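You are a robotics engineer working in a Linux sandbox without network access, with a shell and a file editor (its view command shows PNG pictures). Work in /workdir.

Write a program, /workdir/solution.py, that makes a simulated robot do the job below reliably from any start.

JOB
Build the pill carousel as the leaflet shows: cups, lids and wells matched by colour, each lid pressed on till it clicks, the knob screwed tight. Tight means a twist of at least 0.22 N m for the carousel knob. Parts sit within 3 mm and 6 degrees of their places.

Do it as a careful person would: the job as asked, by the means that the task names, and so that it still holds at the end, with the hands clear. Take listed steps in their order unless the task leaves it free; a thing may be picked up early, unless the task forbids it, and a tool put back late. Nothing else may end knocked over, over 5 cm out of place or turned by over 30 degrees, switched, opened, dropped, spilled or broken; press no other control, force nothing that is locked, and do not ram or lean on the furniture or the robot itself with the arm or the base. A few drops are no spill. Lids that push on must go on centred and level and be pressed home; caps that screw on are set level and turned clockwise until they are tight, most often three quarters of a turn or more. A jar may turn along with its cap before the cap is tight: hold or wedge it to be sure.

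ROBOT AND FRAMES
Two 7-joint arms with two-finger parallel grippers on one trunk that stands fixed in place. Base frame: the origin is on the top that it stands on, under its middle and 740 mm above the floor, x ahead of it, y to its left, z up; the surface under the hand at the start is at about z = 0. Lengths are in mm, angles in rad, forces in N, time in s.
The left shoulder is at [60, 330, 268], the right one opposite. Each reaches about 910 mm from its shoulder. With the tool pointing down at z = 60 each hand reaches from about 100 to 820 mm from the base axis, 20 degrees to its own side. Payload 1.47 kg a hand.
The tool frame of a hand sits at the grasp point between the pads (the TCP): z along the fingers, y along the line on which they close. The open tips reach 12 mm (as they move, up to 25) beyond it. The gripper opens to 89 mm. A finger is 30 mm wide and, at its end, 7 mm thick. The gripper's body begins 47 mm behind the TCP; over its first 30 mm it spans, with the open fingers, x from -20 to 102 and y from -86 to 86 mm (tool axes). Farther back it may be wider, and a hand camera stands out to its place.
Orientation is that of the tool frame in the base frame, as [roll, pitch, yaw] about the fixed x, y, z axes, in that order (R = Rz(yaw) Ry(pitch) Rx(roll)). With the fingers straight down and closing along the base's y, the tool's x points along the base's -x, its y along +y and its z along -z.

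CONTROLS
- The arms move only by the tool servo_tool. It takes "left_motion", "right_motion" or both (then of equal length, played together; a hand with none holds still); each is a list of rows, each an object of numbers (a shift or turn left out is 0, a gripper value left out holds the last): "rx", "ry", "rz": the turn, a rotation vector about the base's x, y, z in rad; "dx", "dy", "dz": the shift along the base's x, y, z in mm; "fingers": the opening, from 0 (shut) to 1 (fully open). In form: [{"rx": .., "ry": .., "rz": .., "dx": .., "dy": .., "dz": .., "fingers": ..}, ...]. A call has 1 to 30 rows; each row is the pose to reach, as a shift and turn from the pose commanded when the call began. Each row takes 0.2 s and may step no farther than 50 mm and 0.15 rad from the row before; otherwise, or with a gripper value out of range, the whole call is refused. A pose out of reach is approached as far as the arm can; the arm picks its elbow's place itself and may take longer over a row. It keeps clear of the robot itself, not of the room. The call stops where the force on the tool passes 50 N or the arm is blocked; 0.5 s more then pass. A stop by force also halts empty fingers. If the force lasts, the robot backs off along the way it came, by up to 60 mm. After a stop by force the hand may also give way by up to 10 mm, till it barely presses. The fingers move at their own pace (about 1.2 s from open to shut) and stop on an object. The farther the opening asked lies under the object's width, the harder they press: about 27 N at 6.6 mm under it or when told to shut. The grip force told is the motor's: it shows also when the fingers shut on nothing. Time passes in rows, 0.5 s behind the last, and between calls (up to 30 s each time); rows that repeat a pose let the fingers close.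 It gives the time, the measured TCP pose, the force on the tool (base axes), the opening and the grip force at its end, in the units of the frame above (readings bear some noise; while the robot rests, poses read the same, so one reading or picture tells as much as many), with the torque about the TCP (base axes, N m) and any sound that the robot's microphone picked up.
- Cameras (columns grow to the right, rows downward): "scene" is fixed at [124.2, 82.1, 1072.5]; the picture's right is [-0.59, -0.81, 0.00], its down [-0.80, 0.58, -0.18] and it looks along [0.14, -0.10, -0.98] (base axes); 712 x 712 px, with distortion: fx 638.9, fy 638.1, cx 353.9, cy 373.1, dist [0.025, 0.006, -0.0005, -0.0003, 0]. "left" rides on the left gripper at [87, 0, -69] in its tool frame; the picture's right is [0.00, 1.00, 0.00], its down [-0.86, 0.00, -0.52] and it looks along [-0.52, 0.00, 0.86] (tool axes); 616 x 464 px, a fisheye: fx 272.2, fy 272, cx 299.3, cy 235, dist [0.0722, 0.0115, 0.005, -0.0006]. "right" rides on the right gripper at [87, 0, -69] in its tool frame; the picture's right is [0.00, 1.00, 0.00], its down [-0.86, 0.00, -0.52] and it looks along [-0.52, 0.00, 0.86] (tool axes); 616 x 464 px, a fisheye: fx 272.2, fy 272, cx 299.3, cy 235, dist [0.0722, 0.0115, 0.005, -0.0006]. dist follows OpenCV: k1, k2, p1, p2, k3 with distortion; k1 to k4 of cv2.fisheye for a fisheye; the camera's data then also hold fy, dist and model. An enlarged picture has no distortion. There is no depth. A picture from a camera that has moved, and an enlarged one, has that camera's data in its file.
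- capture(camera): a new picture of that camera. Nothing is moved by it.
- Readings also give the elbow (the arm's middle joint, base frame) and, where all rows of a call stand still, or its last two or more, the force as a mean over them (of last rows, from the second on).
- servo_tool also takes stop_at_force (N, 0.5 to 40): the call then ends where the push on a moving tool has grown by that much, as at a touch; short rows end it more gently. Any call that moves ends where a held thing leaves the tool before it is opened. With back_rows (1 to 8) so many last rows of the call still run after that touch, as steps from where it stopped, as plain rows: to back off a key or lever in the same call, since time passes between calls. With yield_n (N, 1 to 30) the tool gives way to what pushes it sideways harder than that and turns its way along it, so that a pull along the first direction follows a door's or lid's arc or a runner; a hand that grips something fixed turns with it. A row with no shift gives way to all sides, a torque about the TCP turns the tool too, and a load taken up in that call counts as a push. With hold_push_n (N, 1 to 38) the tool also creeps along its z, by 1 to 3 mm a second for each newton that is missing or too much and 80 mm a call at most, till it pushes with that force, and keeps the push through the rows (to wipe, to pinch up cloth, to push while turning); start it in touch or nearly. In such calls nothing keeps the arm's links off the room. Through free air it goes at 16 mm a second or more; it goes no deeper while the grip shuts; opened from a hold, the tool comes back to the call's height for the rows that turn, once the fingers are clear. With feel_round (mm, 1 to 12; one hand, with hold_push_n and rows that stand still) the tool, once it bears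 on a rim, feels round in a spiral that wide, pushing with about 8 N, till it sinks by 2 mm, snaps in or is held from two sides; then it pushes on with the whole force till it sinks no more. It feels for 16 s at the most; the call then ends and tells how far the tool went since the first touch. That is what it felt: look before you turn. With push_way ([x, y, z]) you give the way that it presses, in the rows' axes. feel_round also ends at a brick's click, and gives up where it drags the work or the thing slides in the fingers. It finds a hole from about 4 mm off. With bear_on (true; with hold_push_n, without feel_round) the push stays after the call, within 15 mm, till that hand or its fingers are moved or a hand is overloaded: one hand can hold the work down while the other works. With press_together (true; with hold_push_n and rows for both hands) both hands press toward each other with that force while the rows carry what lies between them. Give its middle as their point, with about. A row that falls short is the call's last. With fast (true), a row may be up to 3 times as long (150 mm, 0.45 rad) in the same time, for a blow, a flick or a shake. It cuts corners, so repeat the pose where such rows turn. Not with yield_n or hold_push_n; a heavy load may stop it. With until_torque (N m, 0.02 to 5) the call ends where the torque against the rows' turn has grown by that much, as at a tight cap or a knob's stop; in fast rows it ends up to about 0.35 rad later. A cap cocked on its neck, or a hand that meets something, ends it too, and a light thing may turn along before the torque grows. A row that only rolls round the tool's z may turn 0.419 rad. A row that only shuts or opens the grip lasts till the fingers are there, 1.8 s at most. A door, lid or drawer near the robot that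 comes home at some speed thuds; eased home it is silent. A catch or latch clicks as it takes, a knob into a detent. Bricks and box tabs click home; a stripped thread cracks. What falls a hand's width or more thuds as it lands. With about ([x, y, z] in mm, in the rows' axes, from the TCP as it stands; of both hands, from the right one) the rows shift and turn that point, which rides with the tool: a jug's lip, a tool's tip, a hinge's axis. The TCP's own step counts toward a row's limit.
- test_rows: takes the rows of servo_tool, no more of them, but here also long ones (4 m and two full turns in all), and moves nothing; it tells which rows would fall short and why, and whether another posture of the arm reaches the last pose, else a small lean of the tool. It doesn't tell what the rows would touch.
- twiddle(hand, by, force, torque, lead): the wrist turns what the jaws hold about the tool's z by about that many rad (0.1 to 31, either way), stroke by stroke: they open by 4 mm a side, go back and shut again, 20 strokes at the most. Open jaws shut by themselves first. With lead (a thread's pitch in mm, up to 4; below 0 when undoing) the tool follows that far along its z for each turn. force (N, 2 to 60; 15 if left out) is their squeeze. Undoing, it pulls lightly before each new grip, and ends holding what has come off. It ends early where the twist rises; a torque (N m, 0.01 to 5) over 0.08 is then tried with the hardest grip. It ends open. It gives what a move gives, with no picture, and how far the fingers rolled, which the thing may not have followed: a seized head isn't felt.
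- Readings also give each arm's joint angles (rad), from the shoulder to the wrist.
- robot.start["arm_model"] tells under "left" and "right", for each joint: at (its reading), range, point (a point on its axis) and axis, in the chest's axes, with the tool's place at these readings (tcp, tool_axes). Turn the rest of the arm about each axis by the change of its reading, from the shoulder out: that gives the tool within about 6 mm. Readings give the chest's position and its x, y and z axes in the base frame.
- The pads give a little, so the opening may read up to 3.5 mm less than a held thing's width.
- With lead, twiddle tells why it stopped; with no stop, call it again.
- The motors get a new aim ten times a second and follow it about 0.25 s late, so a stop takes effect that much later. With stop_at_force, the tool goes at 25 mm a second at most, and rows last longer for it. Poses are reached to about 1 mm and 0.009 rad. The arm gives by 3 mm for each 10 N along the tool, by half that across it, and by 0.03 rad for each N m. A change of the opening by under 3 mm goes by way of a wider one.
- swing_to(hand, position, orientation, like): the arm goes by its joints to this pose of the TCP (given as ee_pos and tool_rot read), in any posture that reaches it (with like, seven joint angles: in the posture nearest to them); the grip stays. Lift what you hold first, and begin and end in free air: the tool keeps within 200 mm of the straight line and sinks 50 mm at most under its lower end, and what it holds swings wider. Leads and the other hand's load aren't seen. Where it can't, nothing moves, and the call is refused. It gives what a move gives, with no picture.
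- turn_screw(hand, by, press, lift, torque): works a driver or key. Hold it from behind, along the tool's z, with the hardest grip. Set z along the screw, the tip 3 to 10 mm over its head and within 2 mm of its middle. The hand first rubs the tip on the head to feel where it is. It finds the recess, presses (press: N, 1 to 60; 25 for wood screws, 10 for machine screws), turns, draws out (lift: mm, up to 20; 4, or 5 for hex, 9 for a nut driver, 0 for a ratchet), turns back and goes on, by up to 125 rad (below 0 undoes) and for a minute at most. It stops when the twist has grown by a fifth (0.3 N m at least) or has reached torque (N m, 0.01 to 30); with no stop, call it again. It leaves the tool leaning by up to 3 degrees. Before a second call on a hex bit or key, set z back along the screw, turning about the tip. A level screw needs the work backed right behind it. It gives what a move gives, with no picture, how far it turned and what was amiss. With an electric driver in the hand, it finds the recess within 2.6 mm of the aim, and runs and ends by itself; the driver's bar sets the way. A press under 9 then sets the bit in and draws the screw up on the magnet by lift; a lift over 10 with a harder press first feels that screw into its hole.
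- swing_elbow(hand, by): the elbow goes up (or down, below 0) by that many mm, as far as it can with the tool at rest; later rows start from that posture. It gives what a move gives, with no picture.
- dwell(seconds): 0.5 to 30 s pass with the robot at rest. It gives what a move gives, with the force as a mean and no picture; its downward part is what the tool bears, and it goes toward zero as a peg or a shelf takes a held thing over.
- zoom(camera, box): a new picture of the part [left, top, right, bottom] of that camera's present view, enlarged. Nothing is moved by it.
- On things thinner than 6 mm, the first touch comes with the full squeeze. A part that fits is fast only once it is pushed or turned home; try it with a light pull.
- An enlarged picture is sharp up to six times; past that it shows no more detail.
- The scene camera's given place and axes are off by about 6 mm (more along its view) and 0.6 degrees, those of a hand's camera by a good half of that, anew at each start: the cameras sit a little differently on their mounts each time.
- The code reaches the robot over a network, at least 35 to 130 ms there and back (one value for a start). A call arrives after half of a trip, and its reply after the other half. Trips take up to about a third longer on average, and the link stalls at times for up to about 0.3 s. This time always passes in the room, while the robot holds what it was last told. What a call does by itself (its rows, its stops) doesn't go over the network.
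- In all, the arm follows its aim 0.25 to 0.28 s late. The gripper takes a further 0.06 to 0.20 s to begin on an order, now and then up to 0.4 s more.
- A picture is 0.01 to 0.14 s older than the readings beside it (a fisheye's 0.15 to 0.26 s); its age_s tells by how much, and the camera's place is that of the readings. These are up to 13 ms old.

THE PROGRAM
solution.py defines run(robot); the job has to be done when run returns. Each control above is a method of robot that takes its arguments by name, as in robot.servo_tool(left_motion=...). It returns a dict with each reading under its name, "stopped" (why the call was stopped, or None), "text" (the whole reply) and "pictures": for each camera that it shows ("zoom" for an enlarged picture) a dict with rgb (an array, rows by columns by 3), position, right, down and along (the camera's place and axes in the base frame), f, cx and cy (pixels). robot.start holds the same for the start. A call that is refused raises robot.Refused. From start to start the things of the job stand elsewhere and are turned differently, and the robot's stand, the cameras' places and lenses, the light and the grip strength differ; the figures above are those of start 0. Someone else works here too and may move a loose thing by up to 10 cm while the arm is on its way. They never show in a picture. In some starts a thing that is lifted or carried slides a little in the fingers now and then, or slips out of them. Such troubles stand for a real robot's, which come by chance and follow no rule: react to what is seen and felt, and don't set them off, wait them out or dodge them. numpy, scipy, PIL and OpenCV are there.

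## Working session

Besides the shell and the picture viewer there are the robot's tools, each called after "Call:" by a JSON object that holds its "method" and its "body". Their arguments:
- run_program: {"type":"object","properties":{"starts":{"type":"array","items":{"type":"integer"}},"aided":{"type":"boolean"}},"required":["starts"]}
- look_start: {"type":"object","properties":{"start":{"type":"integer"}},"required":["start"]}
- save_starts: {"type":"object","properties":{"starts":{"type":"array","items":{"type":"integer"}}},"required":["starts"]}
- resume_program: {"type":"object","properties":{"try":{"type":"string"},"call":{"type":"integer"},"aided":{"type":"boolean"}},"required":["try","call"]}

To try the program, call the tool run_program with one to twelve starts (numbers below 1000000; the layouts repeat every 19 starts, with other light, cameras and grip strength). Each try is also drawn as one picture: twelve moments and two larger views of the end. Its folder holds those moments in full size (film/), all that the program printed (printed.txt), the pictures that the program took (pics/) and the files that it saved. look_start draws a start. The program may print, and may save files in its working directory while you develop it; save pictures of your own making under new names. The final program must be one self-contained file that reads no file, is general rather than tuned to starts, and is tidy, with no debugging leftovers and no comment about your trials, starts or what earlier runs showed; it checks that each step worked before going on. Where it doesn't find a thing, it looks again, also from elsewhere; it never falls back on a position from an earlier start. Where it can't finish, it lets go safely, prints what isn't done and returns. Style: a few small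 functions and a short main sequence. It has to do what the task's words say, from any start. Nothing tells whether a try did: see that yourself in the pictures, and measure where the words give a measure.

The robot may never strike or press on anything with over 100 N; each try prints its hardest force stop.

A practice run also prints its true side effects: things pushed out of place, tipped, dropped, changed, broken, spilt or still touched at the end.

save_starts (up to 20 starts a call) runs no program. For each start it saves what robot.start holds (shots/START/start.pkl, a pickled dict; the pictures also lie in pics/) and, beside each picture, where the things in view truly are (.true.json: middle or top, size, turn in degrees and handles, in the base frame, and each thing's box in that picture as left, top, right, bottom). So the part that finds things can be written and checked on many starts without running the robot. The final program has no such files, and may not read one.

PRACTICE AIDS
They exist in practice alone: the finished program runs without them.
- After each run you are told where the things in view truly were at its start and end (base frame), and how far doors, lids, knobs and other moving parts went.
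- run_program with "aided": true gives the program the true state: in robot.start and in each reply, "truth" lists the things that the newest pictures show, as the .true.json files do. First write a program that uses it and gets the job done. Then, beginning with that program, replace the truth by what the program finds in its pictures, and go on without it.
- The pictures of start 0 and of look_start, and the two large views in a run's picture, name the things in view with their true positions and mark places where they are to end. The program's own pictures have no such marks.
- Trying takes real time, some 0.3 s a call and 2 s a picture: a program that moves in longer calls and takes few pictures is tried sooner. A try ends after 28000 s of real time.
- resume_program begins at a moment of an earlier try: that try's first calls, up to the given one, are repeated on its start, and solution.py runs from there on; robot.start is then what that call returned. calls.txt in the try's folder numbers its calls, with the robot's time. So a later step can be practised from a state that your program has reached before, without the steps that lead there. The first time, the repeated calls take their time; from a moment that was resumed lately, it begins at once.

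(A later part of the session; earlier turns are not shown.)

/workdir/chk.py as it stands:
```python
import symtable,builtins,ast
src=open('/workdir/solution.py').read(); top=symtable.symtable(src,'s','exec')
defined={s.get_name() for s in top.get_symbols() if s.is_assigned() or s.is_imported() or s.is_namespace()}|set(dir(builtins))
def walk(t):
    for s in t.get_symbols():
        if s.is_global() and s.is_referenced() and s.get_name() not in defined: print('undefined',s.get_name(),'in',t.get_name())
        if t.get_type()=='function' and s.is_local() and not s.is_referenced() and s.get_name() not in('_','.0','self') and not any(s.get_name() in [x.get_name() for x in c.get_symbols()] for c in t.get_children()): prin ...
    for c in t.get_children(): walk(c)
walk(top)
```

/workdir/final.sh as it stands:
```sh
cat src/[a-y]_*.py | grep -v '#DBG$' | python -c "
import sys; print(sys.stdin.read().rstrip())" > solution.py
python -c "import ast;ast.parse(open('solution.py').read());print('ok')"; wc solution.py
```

```bash
cd /workdir && cp solution.py old/solution_dev11.py && sh final.sh && python chk.py | head -20; grep -nE "DBG|pickle|open\(|time\.|print\(|import " solution.py; sed -n 1,420p solution.py
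```

```text
ok
 1532 10105 77038 solution.py
unused local frames in arm_balls
unused local centre in colour_error
unused local radius in colour_error
unused local around in colour_match
unused local shape in calibrate
unused local reach in calibrate
unused local table in carve
unused local without in clearance
unused local order in __init__
unused local hand in approaches
unused local part in approaches
unused local tilt in approaches
unused local effort in plan_carry
unused local view in held_pose
unused local shape in held_pose
unused local over in views_round
unused local job in fit_silhouette
2:from contextlib import suppress
3:from dataclasses import dataclass, replace
4:from functools import cached_property
5:from itertools import chain, islice, product
7:import cv2
8:import numpy as np
9:from scipy.ndimage import map_coordinates, maximum_filter, uniform_filter1d
10:from scipy.optimize import differential_evolution, least_squares
11:from scipy.spatial.transform import Rotation
1530:        print(f'Stopped, as {trouble}. Not fitted:', ', '.join(map(str, job.loose)))
"""Builds the pill carousel with two arms and their hand cameras. Lengths in mm, angles in rad."""
from contextlib import suppress
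from dataclasses import dataclass, replace
from functools import cached_property
from itertools import chain, islice, product

import cv2
import numpy as np
from scipy.ndimage import map_coordinates, maximum_filter, uniform_filter1d
from scipy.optimize import differential_evolution, least_squares
from scipy.spatial.transform import Rotation

UP = np.array([0.0, 0.0, 1.0])


class Trouble(Exception):
    """A step did not work."""


class Refusal(Trouble):
    """The robot did not take a call, and nothing moved."""


def turn_z(angle):
    c, s = np.cos(angle), np.sin(angle)
    return np.array([[c, -s, 0], [s, c, 0], [0, 0, 1]])


def turn_y(angle):
    c, s = np.cos(angle), np.sin(angle)
    return np.array([[c, 0, s], [0, 1, 0], [-s, 0, c]])


def wrap(angle):
    return (angle + np.pi) % (2 * np.pi) - np.pi


def heading(angle):
    return np.stack([np.cos(angle), np.sin(angle), np.zeros_like(angle)], -1)


def bearing(vector):
    return np.arctan2(vector[1], vector[0])


def pointing_down(yaw, tilt=0.0):
    """The tool's axes with the fingers down; it looks along yaw, and a positive tilt lifts the camera."""
    return turn_z(yaw) @ turn_y(np.pi + tilt)


# ---------------------------------------------------------------- the shape of an arm

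UPPER_ARM, FOREARM, WRIST = np.array([[52.5, 0, 293], [-77.5, 0, 342.5], [-76, 0, 246.8]])
TUCKED = (345, 335)   # reach and height of a hand that is drawn in
FINGER_TIP = 24.2     # how far the nearly shut tips reach beyond the TCP
LINKS = [             # the right arm as capsules: joint frame, two ends, radius
    (0, (0, 0, -200), (0, 0, -60), 55), (0, (0, -15, 0), (0, 90, 0), 52),
    (1, (0, 85, 50), (0, 70, 100), 52), (1, (0, 30, 130), (0, 0, 200), 50),
    (2, (-30, 10, -50), (0, 25, 0), 52), (3, (0, -30, 0), (0, -85, 0), 52),
    (3, (-40, -80, 20), (-77, -60, 70), 52), (3, (-77, -25, 110), (-77, 0, 190), 48),
    (4, (0, -30, -110), (0, -68, 0), 42), (5, (0, -20, 0), (0, 25, 0), 46),
    (5, (-76, 0, -20), (-76, 0, 95), 46)]


def joint_frames(hand, q):
    """Axes and origin of each joint's frame; the last is the tool's."""
    side = hand.side
    r1 = turn_z(side * q[0])
    r2 = r1 @ turn_y(q[1])
    r3 = r2 @ turn_z(side * q[2])
    r4 = r3 @ turn_y(q[3])
    r5 = r4 @ turn_z(side * q[4])
    r6 = r5 @ turn_y(q[5])
    elbow = hand.shoulder + r3 @ UPPER_ARM
    wrist = elbow + r4 @ FOREARM
    return [(r1, hand.shoulder), (r2, hand.shoulder), (r3, elbow), (r4, elbow), (r5, wrist), (r6, wrist),
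            (r6 @ turn_z(side * q[6] + np.pi), wrist + r6 @ WRIST)]


def within_limits(hand, q):
    return (q > hand.limits[:, 0] + 0.06).all() and (q < hand.limits[:, 1] - 0.06).all()


def posture(hand, position, axes, swivel=0.0):
    """Elbow-up joint angles for a tool pose, the wrist swivelled out of the arm's plane; None if out of reach."""
    side, azimuth = hand.side, bearing(position - hand.shoulder)
    roll = wrap(swivel - bearing(axes.T @ heading(azimuth)))
    r6 = axes @ turn_z(np.pi - roll)
    to_wrist = position - r6 @ WRIST - hand.shoulder
    upper, fore = np.linalg.norm(UPPER_ARM), np.linalg.norm(FOREARM)
    bend = (to_wrist @ to_wrist - upper ** 2 - fore ** 2) / (2 * upper * fore)
    if abs(bend) > 1:
        return None
    q4 = np.arccos(bend) + np.arctan2(*UPPER_ARM[::2]) - np.arctan2(*FOREARM[::2])
    v, w = turn_y(-q4) @ UPPER_ARM + FOREARM, r6.T @ to_wrist
    if abs(w[1]) > abs(v[0]):
        return None
    q5 = np.arcsin(-w[1] / v[0])
    q6 = wrap(np.arctan2(v[0] * np.cos(q5), v[2]) - np.arctan2(w[0], w[2]))
    m = r6 @ turn_y(-q6) @ turn_z(-q5) @ turn_y(-q4)
    k = 1 if m[:, 2] @ heading(azimuth) > 0 else -1
    q = np.array([side * bearing(k * m[:, 2]), k * np.arccos(m[2, 2]), side * np.arctan2(k * m[2, 1], -k * m[2, 0]),
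                  q4, side * q5, q6, side * roll])
    return q if within_limits(hand, q) else None


def straight_way(hand, q, goal):
    """The first, middle and last posture of a straight move of the TCP, with the least motion of the joints."""
    way, (axes, start) = [q], joint_frames(hand, q)[-1]
    for target in [*np.linspace(start, goal, 5)[1:], goal, goal]:
        turns, origins = map(np.array, zip(*joint_frames(hand, way[-1])))
        hinges = np.where(np.arange(7)[:, None] % 2, turns[:, :, 1], hand.side * turns[:, :, 2])
        levers = origins[6] - origins[[0, 0, 0, 3, 4, 5, 6]]
        error = np.r_[target - origins[6], np.cross(turns[6].T, axes.T).sum(0) / 2]
        way.append(way[-1] + np.linalg.pinv(np.c_[np.cross(hinges, levers), hinges].T) @ error)
    return [q, way[2], way[-1]] if np.linalg.norm(error) < 1 and within_limits(hand, np.array(way)) else []


def arm_balls(hand, q):
    """The arm as rows of x, y, z, radius, from the shoulder out."""
    frames = joint_frames(hand, q)
    return np.vstack([np.c_[np.linspace(a, b, 3) * (1, hand.side, 1) @ frames[k][0].T + frames[k][1], [radius] * 3]
                      for k, a, b, radius in LINKS])


def gripper_balls(position, axes, gap):
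    """The gripper with its camera as rows of x, y, z, radius."""
    half = gap / 2
    tip = np.sqrt(55 ** 2 - (half - 9) ** 2) - 30
    finger = [(x, half + out, tip - back, radius) for x in (-9.5, 0, 9.5)
              for out, back, radius in ((3.5, 5.5, 5.5), (6, 17, 7.5), (8, 30, 9))]
    finger += [(0, half + 13, tip - 48, 15), (0, half / 2 + 46, -62 + (45 - half) / 3, 15), (0, 30, -80, 35)]
    balls = np.array(finger + [(x, -y, z, radius) for x, y, z, radius in finger]
                     + [(0, 0, -125, 46), (-42, 0, -98, 26), (87, 0, -71, 25), (58, 0, -100, 20)])
    return np.c_[balls[:, :3] @ axes.T + position, balls[:, 3]]


def ball_distance(these, those):
    between = np.linalg.norm(these[:, None, :3] - those[:, :3], axis=-1)
    return (between - these[:, 3:] - those[:, 3]).min()


# ---------------------------------------------------------------- pictures

def tint(rgb):
    """Colour without brightness: the log ratios red/green and green/blue."""
    return -np.diff(np.log(rgb + 4), axis=-1)


def blurred(image, sigma):
    return cv2.GaussianBlur(image, (0, 0), sigma)


def grid(low, high, step):
    """Points on the table between two corners, x along the rows."""
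    x, y = np.mgrid[low[0]:high[0]:step, low[1]:high[1]:step]
    return np.stack([x, y, 0 * x], -1).astype(float)


def to_pixels(lens, rays):
    """Where rays, given in the camera's axes, fall in its picture."""
    radial = np.hypot(rays[..., 0], rays[..., 1]) + 1e-9
    if lens.get('model') == 'fisheye':
        angle = np.minimum(np.arctan2(radial, rays[..., 2]), 1.5)
        scale = angle * np.polyval([*lens['dist'][::-1], 1], angle ** 2) / radial
    else:
        scale = 1 / np.maximum(rays[..., 2], 1)
    return rays[..., :2] * scale[..., None] * (lens['f'], lens.get('fy', lens['f'])) + (lens['cx'], lens['cy'])


class View:
    """A hand camera's picture, placed by the tool's pose and the camera's mount."""

    def __init__(self, hand, picture):
        self.hand, self.lens = hand, picture
        self.tcp, self.axes, self.gap = hand.position, hand.axes, hand.gap
        self.rgb = blurred(picture['rgb'].astype(np.float32), 0.8)

    def given_mount(self):
        """The camera's place and turn in the tool's axes, by the picture's own data."""
        camera = self.axes.T @ np.c_[self.lens['right'], self.lens['down'], self.lens['along']]
        return np.r_[(self.lens['position'] - self.tcp) @ self.axes, Rotation.from_matrix(camera).as_rotvec()]

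    def place_by(self, mount):
        """Takes the tool's pose from the picture's own data, for this given mount."""
        change = Rotation.from_rotvec(self.given_mount()[3:]) * Rotation.from_rotvec(-mount[3:])
        self.axes = self.axes @ change.as_matrix()
        self.tcp = self.lens['position'] - self.axes @ mount[:3]

    @property
    def eye(self):
        return self.tcp + self.axes @ self.hand.mount[:3]

    def pixels(self, points):
        camera = self.axes @ Rotation.from_rotvec(self.hand.mount[3:]).as_matrix()
        return to_pixels(self.lens, (points - self.eye) @ camera)

    def sample(self, points, image=None):
        """The picture (or an image of its size) at a 2D array of points in the room; 0 outside of it."""
        return cv2.remap(self.rgb if image is None else image, self.pixels(points).astype(np.float32), None,
                         cv2.INTER_LINEAR)

    @cached_property
    def unhidden(self):
        """1 where the picture shows the room, 0 on the gripper and outside of the lens's circle."""
        lit = np.uint8(self.rgb.max(-1) > 8)
        mask = cv2.fillConvexPoly(lit, cv2.convexHull(cv2.findNonZero(lit)), 1)
        for *centre, radius in gripper_balls(self.tcp, self.axes, self.gap)[:-2]:
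            if (centre - self.tcp) @ self.axes[:, 2] > -90:
                size = self.lens['f'] * (radius + 3) / np.linalg.norm(centre - self.eye)
                cv2.circle(mask, self.pixels(np.array(centre)).astype(int).tolist(), int(size), 0, -1)
        return cv2.erode(mask, np.ones((5, 5)), borderValue=0)

    def table(self):
        """1 where the picture shows bare table."""
        bare = (np.abs(tint(self.rgb) - self.hand.table_tint) < (0.09, 0.22)).all(-1)
        return cv2.morphologyEx(bare * self.unhidden, cv2.MORPH_OPEN, np.ones((3, 3)))

    def table_light(self):
        """The brightness of the bare table, in this picture or else in the hand's first."""
        table = self.table() > 0
        return np.median(self.rgb.mean(-1)[table]) + 1 if table.mean() > 0.02 else self.hand.first_view.table_light()


def edge_field(colour):
    """An image's edges as complex numbers: their strength (up to 1), and twice their normal's angle from axis 0."""
    layers = np.dstack([2 * tint(colour), np.log(colour.mean(-1) + 4)])
    slope = np.gradient(layers, axis=0) + 1j * np.gradient(layers, axis=1)
    return (slope ** 2).sum(-1) / ((abs(slope) ** 2).sum(-1) + 0.07 ** 2)


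def ring_evidence(views, points, radius, height):
    """For each point of a grid, how well the views show the edge of a level circle over it (up to 1)."""
    step = points[1, 0, 0] - points[0, 0, 0]
    offsets = np.arange(-(radius // step) - 2, radius // step + 3) * step
    spoke = offsets[:, None] + 1j * offsets
    ring = np.exp(-((abs(spoke) - radius) / step) ** 2)
    kernel = ring / ring.sum() * np.exp(2j * np.angle(spoke))
    total, weights = 0, 0.5
    for view in views:
        edge = edge_field(view.sample(points + height * UP))
        score = cv2.filter2D(edge.real, -1, kernel.real) + cv2.filter2D(edge.imag, -1, kernel.imag)
        seen = cv2.filter2D(view.sample(points + height * UP, view.unhidden) * 1.0, -1, abs(kernel))
        weight = (seen > 0.6) * (400 / np.linalg.norm(points - view.eye, axis=-1).clip(350)) ** 3
        total, weights = total + weight * score, weights + weight
    return total / weights


def peaks(evidence, points, least):
    """The evidence's peaks and their points, best first."""
    top = (evidence == maximum_filter(evidence, 9)) & (evidence > least)
    return sorted(zip(evidence[top], points[top]), key=lambda peak: -peak[0])


FAR, NEAR, BOTH = 1, -1, 0   # the side of a circle, seen from the camera, that makes a clean edge


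def outline(circles):
    """Points round circles (x, y, z, radius, side), each with its outward direction and the circle's side."""
    rows = [(np.array([x, y, z]) + radius * outward, outward, side) for x, y, z, radius, side in circles
            for outward in heading(np.linspace(0, 2 * np.pi, 48 if radius < 50 else 144, endpoint=False))]
    return tuple(np.array(column) for column in zip(*rows))


def placed(points, pose):
    """Points of a thing in the room, for its pose: x, y, z, yaw, and its lean about the room's x and y."""
    return points @ (Rotation.from_rotvec([*pose[4:], 0]).as_matrix() @ turn_z(pose[3])).T + pose[:3]


def find_edges(view, shape, pose, reach):
    """Looks across a thing's outline for the strongest edge; gives the points, their edge pixels and normals."""
    points, outward, side = shape
    here = placed(points, pose)
    facing = ((placed(points + outward, pose) - here) * (here - view.eye)).sum(1)
    pixel = view.pixels(here)
    along = view.pixels(placed(points + 0.1 * np.cross(UP, outward), pose)) - pixel
    normal = along[:, ::-1] * (1, -1) / np.linalg.norm(along, axis=1, keepdims=True)
    scale = np.linalg.norm(view.pixels(here + view.axes[:, 1]) - pixel, axis=1)[:, None]   # pixels per mm
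    offsets = np.linspace(-reach, reach, 41)
    line = pixel[:, None] + (offsets * scale)[..., None] * normal[:, None]
    colours = np.dstack([map_coordinates(view.rgb[..., k], line.T[::-1], order=1, cval=np.nan).T for k in range(3)])
    slope = np.linalg.norm(np.gradient(colours, offsets, axis=1), axis=-1)
    wanted = (facing * side >= 0) & np.isfinite(slope).all(1) & (view.sample(here[None], view.unhidden)[0] > 0)
    best = np.nan_to_num(slope).argmax(1)
    found = wanted & (best > 0) & (best < 40) & (slope.max(1) > 5)
    return points[found], line[found, best[found]], (normal / scale)[found], wanted.sum()


def misfit(view, edges, pose):
    """How far, in mm, the edges that were found lie from the outline."""
    points, pixels, normals, _ = edges
    return ((view.pixels(placed(points, pose)) - pixels) * normals).sum(1)


def fit_outline(view, shape, pose, free, reaches=(3, 2, 1.2, 1.2)):
    """Moves the free numbers of a pose till the outline lies on edges; gives it and the share that does."""
    pose = np.array(pose, float)

    def errors(values):
        pose[free] = values
        return np.r_[misfit(view, edges, pose), 0.02 * (values - first) / size]

    first, size = pose[free], np.repeat([1, 0.02], 3)[free]
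    for reach in reaches:
        edges = find_edges(view, shape, pose, reach)
        pose[free] = least_squares(errors, pose[free], loss='cauchy', f_scale=reach / 5, x_scale=size).x
    return pose, (abs(misfit(view, edges, pose)) < 0.4).sum() / max(edges[-1], 20)


# ---------------------------------------------------------------- the parts

SHADES = {   # tint, and brightness against the table; the colours in the wells' order, clockwise
    'red': (1.3, 0.1, -0.2), 'orange': (0.65, 1.15, 0.05), 'yellow': (0.15, 1.55, 0.25), 'green': (-1.0, 0.7, -0.3),
    'blue': (-0.6, -0.65, -0.1), 'purple': (0.55, -0.8, -0.15), 'pink': (0.45, -0.2, 0.4), 'grey': (0, -0.03, -0.1),
    'white': (0, 0, 0.7), 'black': (-0.03, -0.07, -1.0)}
COLOURS = list(SHADES)[:8]
BASE_RADIUS, WELL_CIRCLE, DISC_TOP, POST_TOP, PITCH = 105.7, 68, 12, 100, 1.25
COVER_RADIUS = 92


@dataclass(frozen=True)
class Kind:
    name: str
    radius: float   # of its top, where it is gripped
    height: float
    tips: float     # how far over its underside the finger tips stay
    entry: float    # height of its underside where it meets what it goes into or onto
    seat: float     # the same in its place
    edges: tuple    # height, radius and clean side of the circles that outline it
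    hollow: int     # the end that is open: 1 the top, -1 the underside, 0 both
    thread: float = 0   # the last part of its way, which it is screwed


CUP = Kind('cup', 17, 42, 21, 28, 14, ((41.4, 16.85, FAR), (42.1, 14.1, NEAR), (1.4, 16.8, NEAR)), 1)
LID = Kind('lid', 20.3, 13, 2.3, 56, 46, ((12.4, 20.25, BOTH), (1, 20.1, NEAR)), -1)
SLEEVE = Kind('sleeve', 12, 52, 30, POST_TOP, 14, ((52, 12, BOTH), (0, 12, NEAR)), 0)
COVER = Kind('cover', 16, 25, 7, POST_TOP, 66, ((25, 16, BOTH),), 0)
KNOB = Kind('knob', 16.7, 21, 6, POST_TOP, 91, ((21, 16.7, FAR), (0, 16.7, NEAR)), -1, thread=7.4)


def shade(view, centre, radius):
    """Tint and brightness of a level ring in a view, against the table round it."""
    around = heading(np.arange(24) * np.pi / 12)[None]
    ring = view.sample(centre + radius * around)[0]
    ring = ring[ring.min(1).argsort()[:8]]   # the third with the least glare
    table = view.sample(centre * (1, 1, 0) + (radius + 28) * around)[0]
    brightness = np.log((np.median(ring.mean(1)) + 1) / (np.median(table.mean(1)) + 1))
    return np.r_[np.median(tint(ring), axis=0) - view.hand.white, brightness]


@dataclass(eq=False)
class Part:
    kind: Kind
    colour: str
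    pose: np.ndarray = None   # of the middle of its underside; the cover's yaw points at its notch
    fallen: bool = False      # it may not be upright

    def __str__(self):
        return f'the {self.colour} {self.kind.name}'

    def outline(self, *more):
        return outline([(0, 0, *edge) for edge in (*self.kind.edges, *more)])

    def cylinders(self, colours=SHADES):
        if self.pose is None or self.colour not in colours:
            return []
        x, y, z = self.pose[:3]
        return [(x, y, self.kind.radius, z + self.kind.height)] + [(x, y, COVER_RADIUS, z + 4)] * (self.kind is COVER)

    def colour_error(self, views, foot):
        """How far the look of a top over this foot is from this part's."""
        centre, radius = foot + self.kind.height * UP, self.kind.radius - (1.5 if self.kind is CUP else 4)
        shades = [shade(view, centre, radius) for view in views
                  if view.sample(centre[None, None], view.unhidden) and np.linalg.norm(view.eye - centre) < 750]
        if not shades:
            return 9
        errors = {colour: np.linalg.norm((np.median(shades, axis=0) - SHADES[colour]) * (1, 1, 0.6))
                  for colour in (COLOURS if self.colour in COLOURS else [self.colour])}
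        return 3 * errors[self.colour] - 2 * min(errors.values())

    @staticmethod
    def notch(view, pose):
        """The yaw at which the cover's light rim shows best round the notch, and least across its mouth."""
        yaws = np.radians(np.arange(0, 360, 0.5))

        def rim(radii, across):
            points = pose[:3] + 2 * UP + np.multiply.outer(radii, heading(yaws))
            on, *beside = (np.log(view.sample(points + shift * heading(yaws + across)).min(-1) + 10)
                           for shift in (0, -2.5, 2.5))
            return np.clip(on - np.max(beside, axis=0), -0.1, 0.2) * view.sample(points, view.unhidden)

        sides, half = rim(np.linspace(46, 88, 15), np.pi / 2).mean(0), len(yaws) // 16
        bottom, mouth = (uniform_filter1d(rim(radii, 0).max(0), 2 * half - 10, mode='wrap')
                         for radii in (range(41, 46), range(89, 93)))
        return yaws[(np.roll(sides, half) + np.roll(sides, -half) + bottom - mouth).argmax()]

    def locate(self, view):
        """The part's exact pose in a close view; None if it is not there."""
        fits = [fit_outline(view, self.outline(), self.pose + np.r_[shift, 0, 0, 0, 0], [0, 1])
                for shift in ((0, 0), (4, 0), (-4, 0), (0, 4), (0, -4))]
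        found, share = max(fits, key=lambda fit: fit[1])
        return found if share > 0.45 and self.colour_error([view], found[:3]) < 1 else None


def find_parts(views, wanted, taken, points):
    """Gives the wanted parts the points that suit their shape and colour best, outside of the taken cylinders."""
    offers = []
    for part in wanted:
        part.pose = None
    for kind in {part.kind for part in wanted}:
        evidence = ring_evidence(views, points, *((COVER_RADIUS, 2) if kind is COVER else (kind.radius, kind.height)))
        for (strength, foot), part in product(peaks(evidence, points, 0.3)[:40], wanted):
            if part.kind is kind:
                offers.append((strength - 0.5 * part.colour_error(views, foot), part, foot))
    for merit, part, foot in sorted(offers, key=lambda offer: -offer[0]):
        vacant = all(np.hypot(x - foot[0], y - foot[1]) > radius + 10 for x, y, radius, _ in taken)
        if merit > 0.1 and part.pose is None and vacant:
            part.pose = np.r_[foot, 0, 0, 0]
            taken = taken + part.cylinders()
```

```bash
cd /workdir && sed -n 420,860p solution.py
```

```text
class Base:
    """The carousel's base with the parts fitted to it; its own x axis points at the red well."""
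    DISC = (0, 0, DISC_TOP, BASE_RADIUS, FAR)

    def __init__(self):
        self.pose, self.fitted = np.zeros(6), []

    @staticmethod
    def spot(colour):
        """The well of a colour, or else the post, in the base's own axes."""
        return WELL_CIRCLE * heading(-COLOURS.index(colour) * np.pi / 4) if colour in COLOURS else np.zeros(3)

    def seat(self, part):
        """The pose in which a part belongs."""
        return np.r_[placed(self.spot(part.colour) + part.kind.seat * UP, self.pose), self.pose[3:]]

    def rim(self, colour):
        """The circles that show of a well or the post, or of what is on it; the first is the outer rim."""
        x, y, _ = self.spot(colour)
        for part in self.fitted[::-1]:
            if part.colour == colour:
                return [(x, y, z + part.kind.seat, radius, side) for z, radius, side in part.kind.edges if z > 5]
        return [(x, y, 27.5, 20.7, FAR), (x, y, 25.8, 17.55, NEAR)] if colour in COLOURS else []

    def outline(self):
        return outline([self.DISC] + [circle for colour in (*COLOURS, 'white') for circle in self.rim(colour)])

    def cylinders(self, colours=SHADES):
        own = [(*self.pose[:2], BASE_RADIUS, DISC_TOP), (*self.pose[:2], 5, POST_TOP)] if 'white' in colours else []
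        wells = [(*placed(self.spot(colour), self.pose)[:2], 20.7, 30) for colour in COLOURS if colour in colours]
        return own + wells + [c for part in self.fitted for c in replace(part, pose=self.seat(part)).cylinders(colours)]

    def colour_match(self, view, pose):
        """How well the rims' colours, for this pose, agree with what they should be (up to 1)."""
        around, circles = heading(np.arange(12) * np.pi / 6), [self.rim(colour)[0] for colour in COLOURS]
        rims = np.array([(x, y, z) + (radius - 1.5) * around for x, y, z, radius, _ in circles])
        seen, tints = tint(view.sample(placed(rims, pose))), np.array([SHADES[colour][:2] for colour in COLOURS])
        seen, tints = seen - seen.mean((0, 1)), (tints - tints.mean(0))[:, None].repeat(12, 1)
        return (seen * tints).sum() / (np.linalg.norm(seen) * np.linalg.norm(tints) + 1e-9)

    def guess(self, view, free):
        """A rough pose near the known one, by the disc's edge and the rims' colours."""
        points = grid(self.pose[:2] - 250, self.pose[:2] + 250, 2)
        middle = points.reshape(-1, 3)[ring_evidence([view], points, BASE_RADIUS, DISC_TOP).argmax()]
        pose, _ = fit_outline(view, outline([self.DISC]), np.r_[middle, 0, 0, 0], [k for k in free if k < 3], (5, 3))
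        turned = [np.r_[pose[:3], yaw, 0, 0] for yaw in np.radians(np.arange(-180, 180))]
        return max(turned, key=lambda pose: self.colour_match(view, pose))

    def locate(self, view, free=(0, 1, 3)):
        """The base's pose in a view: where it was, else nearby; None if it is not in sight."""
        pose, share = fit_outline(view, self.outline(), self.pose, list(free))
        if share < 0.7 or self.colour_match(view, pose) < 0.6:
            anew = fit_outline(view, self.outline(), self.guess(view, free), list(free), (2, 1.5, 1.2, 1.2))
            pose, share = max((pose, share), anew, key=lambda fit: fit[1] + self.colour_match(view, fit[0]))
        return pose if share > 0.25 and self.colour_match(view, pose) > 0.45 else None


def calibrate(hand, views, base):
    """Fits the camera's mount, and the base's pose, so that these views of the base agree; tells whether they do."""
    mounts = [view.given_mount() for view in views]
    for view in views:   # the pictures' data agree with each other better than the tool's readings do
        view.place_by(np.mean(mounts, axis=0))
    found = [(view, pose) for view in views if (pose := base.locate(view, free=(0, 1, 2, 3))) is not None]
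    if len(found) < 3:
        return False

    def errors(values):
        hand.mount, base.pose[[0, 1, 3]] = values[:6], values[6:]
        misfits = [misfit(view, seen, base.pose) for view, seen in edges]
        return np.concatenate(misfits + [(values - given)[:6] * np.repeat([0.03, 20], 3)])

    given, values = (np.r_[hand.mount, pose[[0, 1, 3]]] for pose in (base.pose, found[0][1]))
    shape, sizes = base.outline(), [1, 1, 1, 0.004, 0.004, 0.004, 1, 1, 0.01]
    edges = [(view, find_edges(view, shape, pose, 1.2)) for view, pose in found]
    for spread, reach in (2, 2.5), (0.6, 2), (0.4, 1.5), (0.3, 1.2), (0.25, 1.2):
        values = least_squares(errors, values, loss='cauchy', f_scale=spread, x_scale=sizes).x
        errors(values)
        edges = [(view, find_edges(view, shape, base.pose, reach)) for view, _ in found]
    agreeing = [view for view, seen in edges if (abs(misfit(view, seen, base.pose)) < 0.4).sum() > 0.6 * seen[-1]]
    if len(agreeing) < 3:
        errors(given)
        return False
    disc = placed(30 * heading(np.arange(24.0))[None] + DISC_TOP * UP, base.pose)
    hand.white = np.median(tint(agreeing[0].sample(disc)[0]), axis=0)
    return True


# ---------------------------------------------------------------- the room

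FIXTURES = [(60, 330, 66, 90), (60, -330, 66, 90), (10, 330, 66, 90), (10, -330, 66, 90),   # the arms' feet
            (0, 0, 58, 30), (10, 0, 45, 115), (55, 0, 40, 115), (-20, 0, 45, 1000), (-80, 0, 45, 1000)]   # the mast


class Room:
    """What a hand may not hit: the walls round the table, and upright cylinders (x, y, radius, top) on it."""
    STEP, LEVELS = 8, np.arange(0, 300, 20)

    def __init__(self, views, things):
        self.points = grid((-160, -1000), (1000, 1000), self.STEP)
        self.free = np.zeros((len(self.LEVELS), *self.points.shape[:2]), bool)
        self.things, self.clutter = things, None
        self.carve(views)
        _, labels, sizes, _ = cv2.connectedComponentsWithStats(self.free[0].astype(np.uint8))
        table = self.points[labels == 1 + sizes[1:, cv2.CC_STAT_AREA].argmax()]
        self.back, self.right = table[:, 0].max(), table[:, 1].min()
        self.list_clutter()

    def carve(self, views):
        """Frees the space through which these views see bare table."""
        for view in views:
            table = view.table()
            self.free |= [view.sample(self.points + level * UP, table) > 0 for level in self.LEVELS]

    def list_clutter(self):
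        """Turns what stands on the table, apart from the parts and the robot, into cylinders."""
        x, y = self.points[..., 0], self.points[..., 1]
        top = np.cumprod(~self.free, axis=0).sum(0) * 20.0 * (x < self.back - 16) * (y > self.right + 16)
        for px, py, radius, height in [c for thing in self.things for c in thing.cylinders()]:
            distance = np.hypot(x - px, y - py)
            top[(distance < radius + 10) | (distance < radius + height + 10) & (top < height + 30)] = 0
        from_arm = np.hypot(x - 60, abs(y) - 330)
        top[from_arm < 220] = top[from_arm < 220].clip(0, 120)
        top[(from_arm < 90) | (x < 100) & (abs(y) < 70)] = 0

        def broad(cells, size):
            return cv2.morphologyEx(cells.astype(np.uint8), cv2.MORPH_OPEN, np.ones(size), borderValue=0)

        leaflet = cv2.dilate(broad((top > 0) & (x > 400) & (y < 200), (7, 37)), np.ones((3, 9))) * (top > 0)
        top[leaflet > 0] = (np.cumsum(leaflet, 0) * self.STEP * 2.3).clip(0, 300)[leaflet > 0]   # it leans back
        boxes = broad((top > 0) & (leaflet == 0) & (x > 150) & (from_arm > 220), (17, 17))
        top[cv2.dilate(boxes, np.ones((45, 7))) > 0] = 300   # a box may have a clear lid that stands open
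        cells = np.dstack([x - self.STEP / 2, y - self.STEP / 2, 0 * x + self.STEP, cv2.dilate(top, np.ones((2, 2)))])
        self.clutter = cells[::2, ::2][cells[::2, ::2, 3] > 0]

    def core(self):
        """The middles of the clutter's cylinders: what is seen there is no part of the carousel."""
        return [(x, y, 0, top) for x, y, _, top in self.clutter]

    def clearance(self, balls, without=None):
        """The least distance from these balls to the walls and to the things on the table."""
        known = [c for thing in self.things if thing is not without for c in thing.cylinders()]
        things = np.vstack([self.clutter, FIXTURES + known])
        outside = np.maximum(balls[:, :2].min(0) - things[:, :2], things[:, :2] - balls[:, :2].max(0)).max(1)
        things = things[outside < things[:, 2] + balls[:, 3].max() + 40]
        beside = np.linalg.norm(balls[:, None, :2] - things[:, :2], axis=-1) - things[:, 2]
        above = balls[:, 2:3] - things[:, 3]
        apart = np.hypot(beside.clip(0), above.clip(0)) + np.maximum(beside, above).clip(None, 0)
        walls = np.minimum(self.back - balls[:, 0], balls[:, 1] - self.right)
        return (np.minimum(apart.min(1, initial=np.inf), walls) - balls[:, 3]).min()


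# ---------------------------------------------------------------- moving

HOVER = 175   # height of the TCP on its way: what it carries clears the post and the clutter
ROOMY = 12    # more clearance than this is of no further use


@dataclass
class Grip:
    """How a part is held, for setting it down."""
    foot: np.ndarray   # the point under its middle on which it comes to stand, in the tool's axes
    yaw: float         # its yaw against the tool's
    tilt: float        # of the tool
    width: float       # between the pads


class Hand:
    """One arm with its gripper and camera."""

    def __init__(self, job, name):
        self.job, self.name, self.side = job, name, 1 if name == 'right' else -1
        self.shoulder = np.array([60.0, -330 * self.side, 268])
        self.limits = np.array(job.robot.start['arm_model'][name]['range'])
        self.first_view = View(self, job.robot.start['pictures'][name])
        self.mount = self.first_view.given_mount()
        work_area = grid((150, -450), (500, 300), 10)
        seen = self.first_view.sample(work_area, self.first_view.unhidden) > 0
        self.table_tint = np.median(tint(self.first_view.sample(work_area)[seen]), axis=0)
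        self.white = np.zeros(2)
        self.held, self.grip = None, None   # the part in the hand, and how it is held
        self.rest = self.joints             # the posture in which this arm waits while the other works
        self.goal, self.failed = self.joints, []   # the posture to which it last set out, and those of failed attempts
        self.commanded = self.position, self.axes

    def reading(self, what):
        return np.array(self.job.reply[f'{self.name}_{what}'], float)

    position = property(lambda self: self.reading('ee_pos'))
    axes = property(lambda self: Rotation.from_euler('xyz', self.reading('tool_rot')).as_matrix())
    joints = property(lambda self: self.reading('joint angles'))
    gap = property(lambda self: float(self.reading('finger_gap')))
    yaw = property(lambda self: bearing(-self.axes[:, 0]))
    resting = property(lambda self: abs(self.joints - self.rest).max() < 0.1)
    other = property(lambda self: next(hand for hand in self.job.hands if hand is not self))

    def limited(self, q):
        return q.clip(self.limits[:, 0] + 0.1, self.limits[:, 1] - 0.1)

    def around(self, angle, reach, height):
        """The point at this bearing and reach from the arm's foot."""
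        return self.shoulder * (1, 1, 0) + reach * heading(angle) + height * UP

    def balls(self, q, gap=None):
        """The arm and the gripper in a posture."""
        axes, position = joint_frames(self, q)[-1]
        return np.vstack([arm_balls(self, q), gripper_balls(position, axes, self.gap if gap is None else gap)])

    def load_balls(self, q):
        """What the hand holds, in a posture."""
        axes, position = joint_frames(self, q)[-1]
        foot, radius = position + axes @ self.grip.foot, self.held.kind.radius
        rim = [np.r_[foot + (COVER_RADIUS - 5) * heading(angle), 8] for angle in np.arange(0, 6.2, 0.25)]
        return np.array([np.r_[foot + radius * UP / 2, radius]] + rim * (self.held.kind is COVER))

    def clearance(self, q, gap=None, without=None):
        """How far the arm in this posture keeps from the room, from itself and from the other arm."""
        balls, others = self.balls(q, gap), self.other.balls(self.other.rest)
        from_columns = ball_distance(balls[33:], np.r_[balls[:3], others[:3]]) - 22   # the robot's own margin
        balls[:33, 3] += 8
        balls[balls[:, 3] < 10, 3] -= self.job.leeway
        body = balls[6:][balls[6:, 3] > 10]
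        return min(ROOMY, self.job.room.clearance(balls[6:], without), (body[:, 2] - body[:, 3]).min() - 3,
                   ball_distance(balls[27:], balls[:12]) + 2, ball_distance(balls[18:27], balls[:9]) + 4,
                   ball_distance(balls, others) - 5, from_columns + self.job.leeway)

    def carrying_clearance(self, q):
        return min(self.clearance(q), self.job.room.clearance(self.load_balls(q)) if self.held else ROOMY)

    def drawn_in(self, q, reach, height):
        """The posture with the hand at this reach and height, and the bearing and roll of another; or None."""
        angle = bearing(joint_frames(self, q)[-1][1] - self.shoulder)
        via = posture(self, self.around(angle, reach, height), pointing_down(angle + np.pi))
        return None if via is None else np.r_[via[:6], q[6]]

    def detours(self, goal):
        """Lists of postures to go by on the way to a goal: none, with the hand drawn in, and at random."""
        start, random = self.joints, self.job.random
        yield []
        for reach, height in TUCKED, (430, 270), (300, 260):
            out, middle, back = (self.drawn_in(q, reach, height) for q in (start, (start + goal) / 2, goal))
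            yield from (vias for vias in ([out], [back], [middle], [out, back]) if all(q is not None for q in vias))
        for spread in np.linspace(0, 0.5, 300):
            yield [self.limited(random.normal(start + random.random(7) * (goal - start), spread))]

    def clear_ways(self, goal):
        """The clear ways to a posture, each as a list of postures."""
        start, lowest = self.joints, min(self.position[2], HOVER) - 35
        enough = min(self.carrying_clearance(start), self.carrying_clearance(goal), 9) - 4

        def spare(q):
            return min(joint_frames(self, q)[-1][1][2] - lowest, self.carrying_clearance(q) - enough)

        def clear(way):
            legs = [np.linspace(a, b, 2 + int(abs(b - a).max() / 0.06)) for a, b in zip([start, *way], way)]
            return all(spare(q) > 0 for q in self.job.random.permutation(np.vstack(legs)))

        def lack(change, via):
            legs = [np.linspace(0, 0.95, 14)[:, None] ** 2 * (end - via - change) for end in (start, goal)]
            return [min(spare(q) - 3, 0) for q in via + change + np.vstack(legs)]

        def squeezes():
            for share in 1, 0, 0.95, 0.05, 0.5:
                via = self.job.random.normal(start + share * (goal - start), 0.05)
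                yield [self.limited(via + least_squares(lack, np.zeros(7), x_scale=0.1, max_nfev=12, args=[via]).x)]

        return filter(clear, ([*vias, goal] for vias in chain(self.detours(goal), squeezes())))

    def swing(self, q, halvings=1):
        """Swings straight to a posture, in halves if the robot refuses the whole; tells whether it did."""
        axes, position = joint_frames(self, q)[-1]
        try:
            self.job.call('swing_to', hand=self.name, position=position.tolist(), like=q.tolist(),
                          orientation=Rotation.from_matrix(axes).as_euler('xyz').tolist())
        except Refusal:
            return halvings > 0 and all(self.swing(via, halvings - 1) for via in ((self.joints + q) / 2, q))
        arrived = np.linalg.norm(self.position - position) < 10 and not self.job.reply['stopped']
        self.commanded = (position, axes) if arrived else (self.position, self.axes)
        self.check_held()
        if not arrived and halvings and 'left the tool' in str(self.job.reply['stopped']):
            return self.swing(q, 0)   # it was stopped by the late word of a loss that is known already
        if not arrived:
            raise Trouble(f'the {self.name} arm stopped on its way')
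        return True

    def arrives(self, goal):
        """Goes to a posture if there is a clear way that the robot takes; tells whether it did."""
        self.other.retire()
        for passed_over in range(2):
            way = next(islice(self.clear_ways(goal), passed_over, None), None)
            if way is None:
                break
            if all(self.swing(q) for q in way):
                return True
        return False

    def travel(self, *goals):
        """Goes to the first of these postures at which it can arrive."""
        for self.goal in goals:
            if self.arrives(self.goal):
                return
        raise Trouble(f'the {self.name} arm has no clear way')

    def check_held(self):
        part = self.held
        if part and not -4 < self.gap - self.grip.width < 2:
            self.held = None
            raise Trouble(f'{part} is not in the fingers')

    def visit(self, position, yaw):
        """Goes to a pose with the fingers down, if it is clear; tells whether it did."""
        q = posture(self, position, pointing_down(yaw))
        return q is not None and self.clearance(q) > 5 and self.arrives(q)

    def choose_rest(self):
        """Waits from now on with the hand drawn in, as far to its own side as the walls allow."""
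        for angle in -self.side * np.arange(0.7, -0.5, -0.1):
            q = posture(self, self.around(angle, *TUCKED), pointing_down(angle + np.pi))
            if q is not None and self.job.room.clearance(self.balls(q)[6:]) > 20 and self.arrives(q):
                break
        self.rest = self.joints

    def retire(self):
        if not self.resting:
            self.travel(self.rest)
            self.rest = self.joints

    def move(self, position=None, axes=None, gap=None, step=40, pause=0, **options):
        """Moves the TCP in a straight line, in rows of this step, and sets the opening; gives the reply."""
        goal = [old if new is None else new.copy() for old, new in zip(self.commanded, (position, axes))]
        shift, turn = goal[0] - self.commanded[0], Rotation.from_matrix(goal[1] @ self.commanded[1].T).as_rotvec()
        count = int(np.clip(max(np.linalg.norm(shift) / step, np.linalg.norm(turn) / 0.12) + 1, 1, 30 - pause))
        rows = [dict(zip(('dx', 'dy', 'dz', 'rx', 'ry', 'rz'), (np.r_[shift, turn] * min(k / count, 1)).tolist()))
                for k in range(1, count + pause + 1)]
        if gap is not None:
            rows = [dict(row, fingers=min(gap / 89, 1)) for row in rows]
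        reply = self.job.call('servo_tool', **{f'{self.name}_motion': rows}, **options)
        short = reply['stopped'] or 'hold_push_n' in options or 'out of reach' in reply['text']
        self.commanded = (self.position, self.axes) if short else goal
        self.check_held()
        return reply

    def lift(self):
        self.move(np.r_[self.commanded[0][:2], max(HOVER, self.position[2])], step=20)

    def look(self, centre=None, radius=None):
        """A whole picture, or an enlarged one of a ball of this radius."""
        self.job.settle()
        if centre is None:
            return View(self, self.job.robot.capture(camera=self.name)['pictures'][self.name])
        lens = self.first_view.lens
        wide = View(self, lens)
        middle, half = wide.pixels(centre), 1.1 * lens['f'] * radius / np.linalg.norm(centre - wide.eye)
        size = lens['rgb'].shape[1::-1]
        box = np.r_[np.clip(middle - half, 0, np.subtract(size, 60)), np.clip(middle + half, 60, size)]
        return View(self, self.job.robot.zoom(camera=self.name, box=box.astype(int).tolist())['pictures']['zoom'])


class Job:
    """The robot, its latest readings and what it knows of the table."""

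    def __init__(self, robot):
        self.robot, self.reply, self.settled = robot, robot.start, True
        self.hands = [Hand(self, 'right'), Hand(self, 'left')]
        self.base, self.room = Base(), Room([hand.first_view for hand in self.hands], [])
        order = 'green yellow orange red grey pink purple blue'.split()
        self.parts = [Part(kind, colour) for kind in (CUP, LID) for colour in order]
        self.parts += [Part(SLEEVE, 'white'), Part(COVER, 'white'), Part(KNOB, 'black')]
        self.random = np.random.default_rng(0)
        self.failures = 0   # with the part that is being fitted
        self.leeway = 0     # how far the fingers may be planned into the map's margins

    loose = property(lambda self: [part for part in self.parts if part not in self.base.fitted])

    def call(self, control, **arguments):
        try:
            self.reply, self.settled = getattr(self.robot, control)(**arguments), control == 'dwell'
        except self.robot.Refused as refusal:
            raise Refusal(f'{control} was refused: {refusal}') from None
        return self.reply

    def settle(self):
        if not self.settled:
            self.call('dwell', seconds=0.5)

    def table_grid(self):
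        return grid((-130, self.room.right), (self.room.back, self.base.pose[1] + 620), 2)


# ---------------------------------------------------------------- looking round

def look_round(hand):
    """Whole pictures from high over this arm's side of the table, the last from its resting place."""
    views = []
    for inward, reach, look in (1.0, TUCKED[0], np.pi), (0.2, 420, 1.6):
        if hand.visit(hand.around(hand.side * inward, reach, TUCKED[1]), hand.side * (inward - look)):
            views.append(hand.look())
    hand.retire()
    return views + [hand.look()]


def look_elsewhere(hand):
    """Whole pictures from some places, picked at random, over this arm's side of the table."""
    views = []
    for inward, reach, look in hand.job.random.uniform((-0.6, 300, -np.pi), (1.4, 480, np.pi), (6, 3)):
        if hand.visit(hand.around(hand.side * inward, reach, 290), look):
            views.append(hand.look())
    return views


def look_at_base(hand, base, twist):
    """Close views of the base from four sides and several heights, and whole pictures from the higher ones."""
    close, whole, inward = [], [], bearing(hand.shoulder - base.pose[:3])
    stations = (0, 50, 250), (1.6, -50, HOVER), (-1.0, -50, HOVER), (-2.4, 50, 220), (2.6, 0, 200), (0.8, 0, 200)
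    for turn, aside, height in stations:
        yaw = inward + turn + twist
        over = base.pose[:3] + aside * heading(yaw + np.pi / 2) + height * UP
        if len(close) < 4 and any(hand.visit(over + nearer * heading(inward), yaw) for nearer in (0, 50, 100, 150)):
            close.append(hand.look(base.pose[:3] + DISC_TOP * UP, 115))
            whole += [hand.look()] if height > HOVER else []
    return close, whole


def spot_base(job, views):
    """Puts the base where these whole pictures show its outline best."""
    points = grid((50, job.room.right), (job.room.back, 500), 3)
    job.base.pose[:3] = points.reshape(-1, 3)[ring_evidence(views, points, BASE_RADIUS, DISC_TOP).argmax()]


def map_table(job, views):
    """Finds the parts and the clutter in these whole pictures."""
    find_parts(views, job.parts, job.base.cylinders(), job.table_grid())
    job.room = Room(views, [job.base, *job.parts])


def review_parts(job, known):
    """Finds the other upright loose parts anew, as one may have been moved into the way of this one."""
    views = [view for hand in job.hands for view in look_round(hand) + look_elsewhere(hand)]
    find_parts(views, [part for part in job.loose if not part.fallen and part is not known],
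               job.base.cylinders() + job.room.core() + known.cylinders(), job.table_grid())
```

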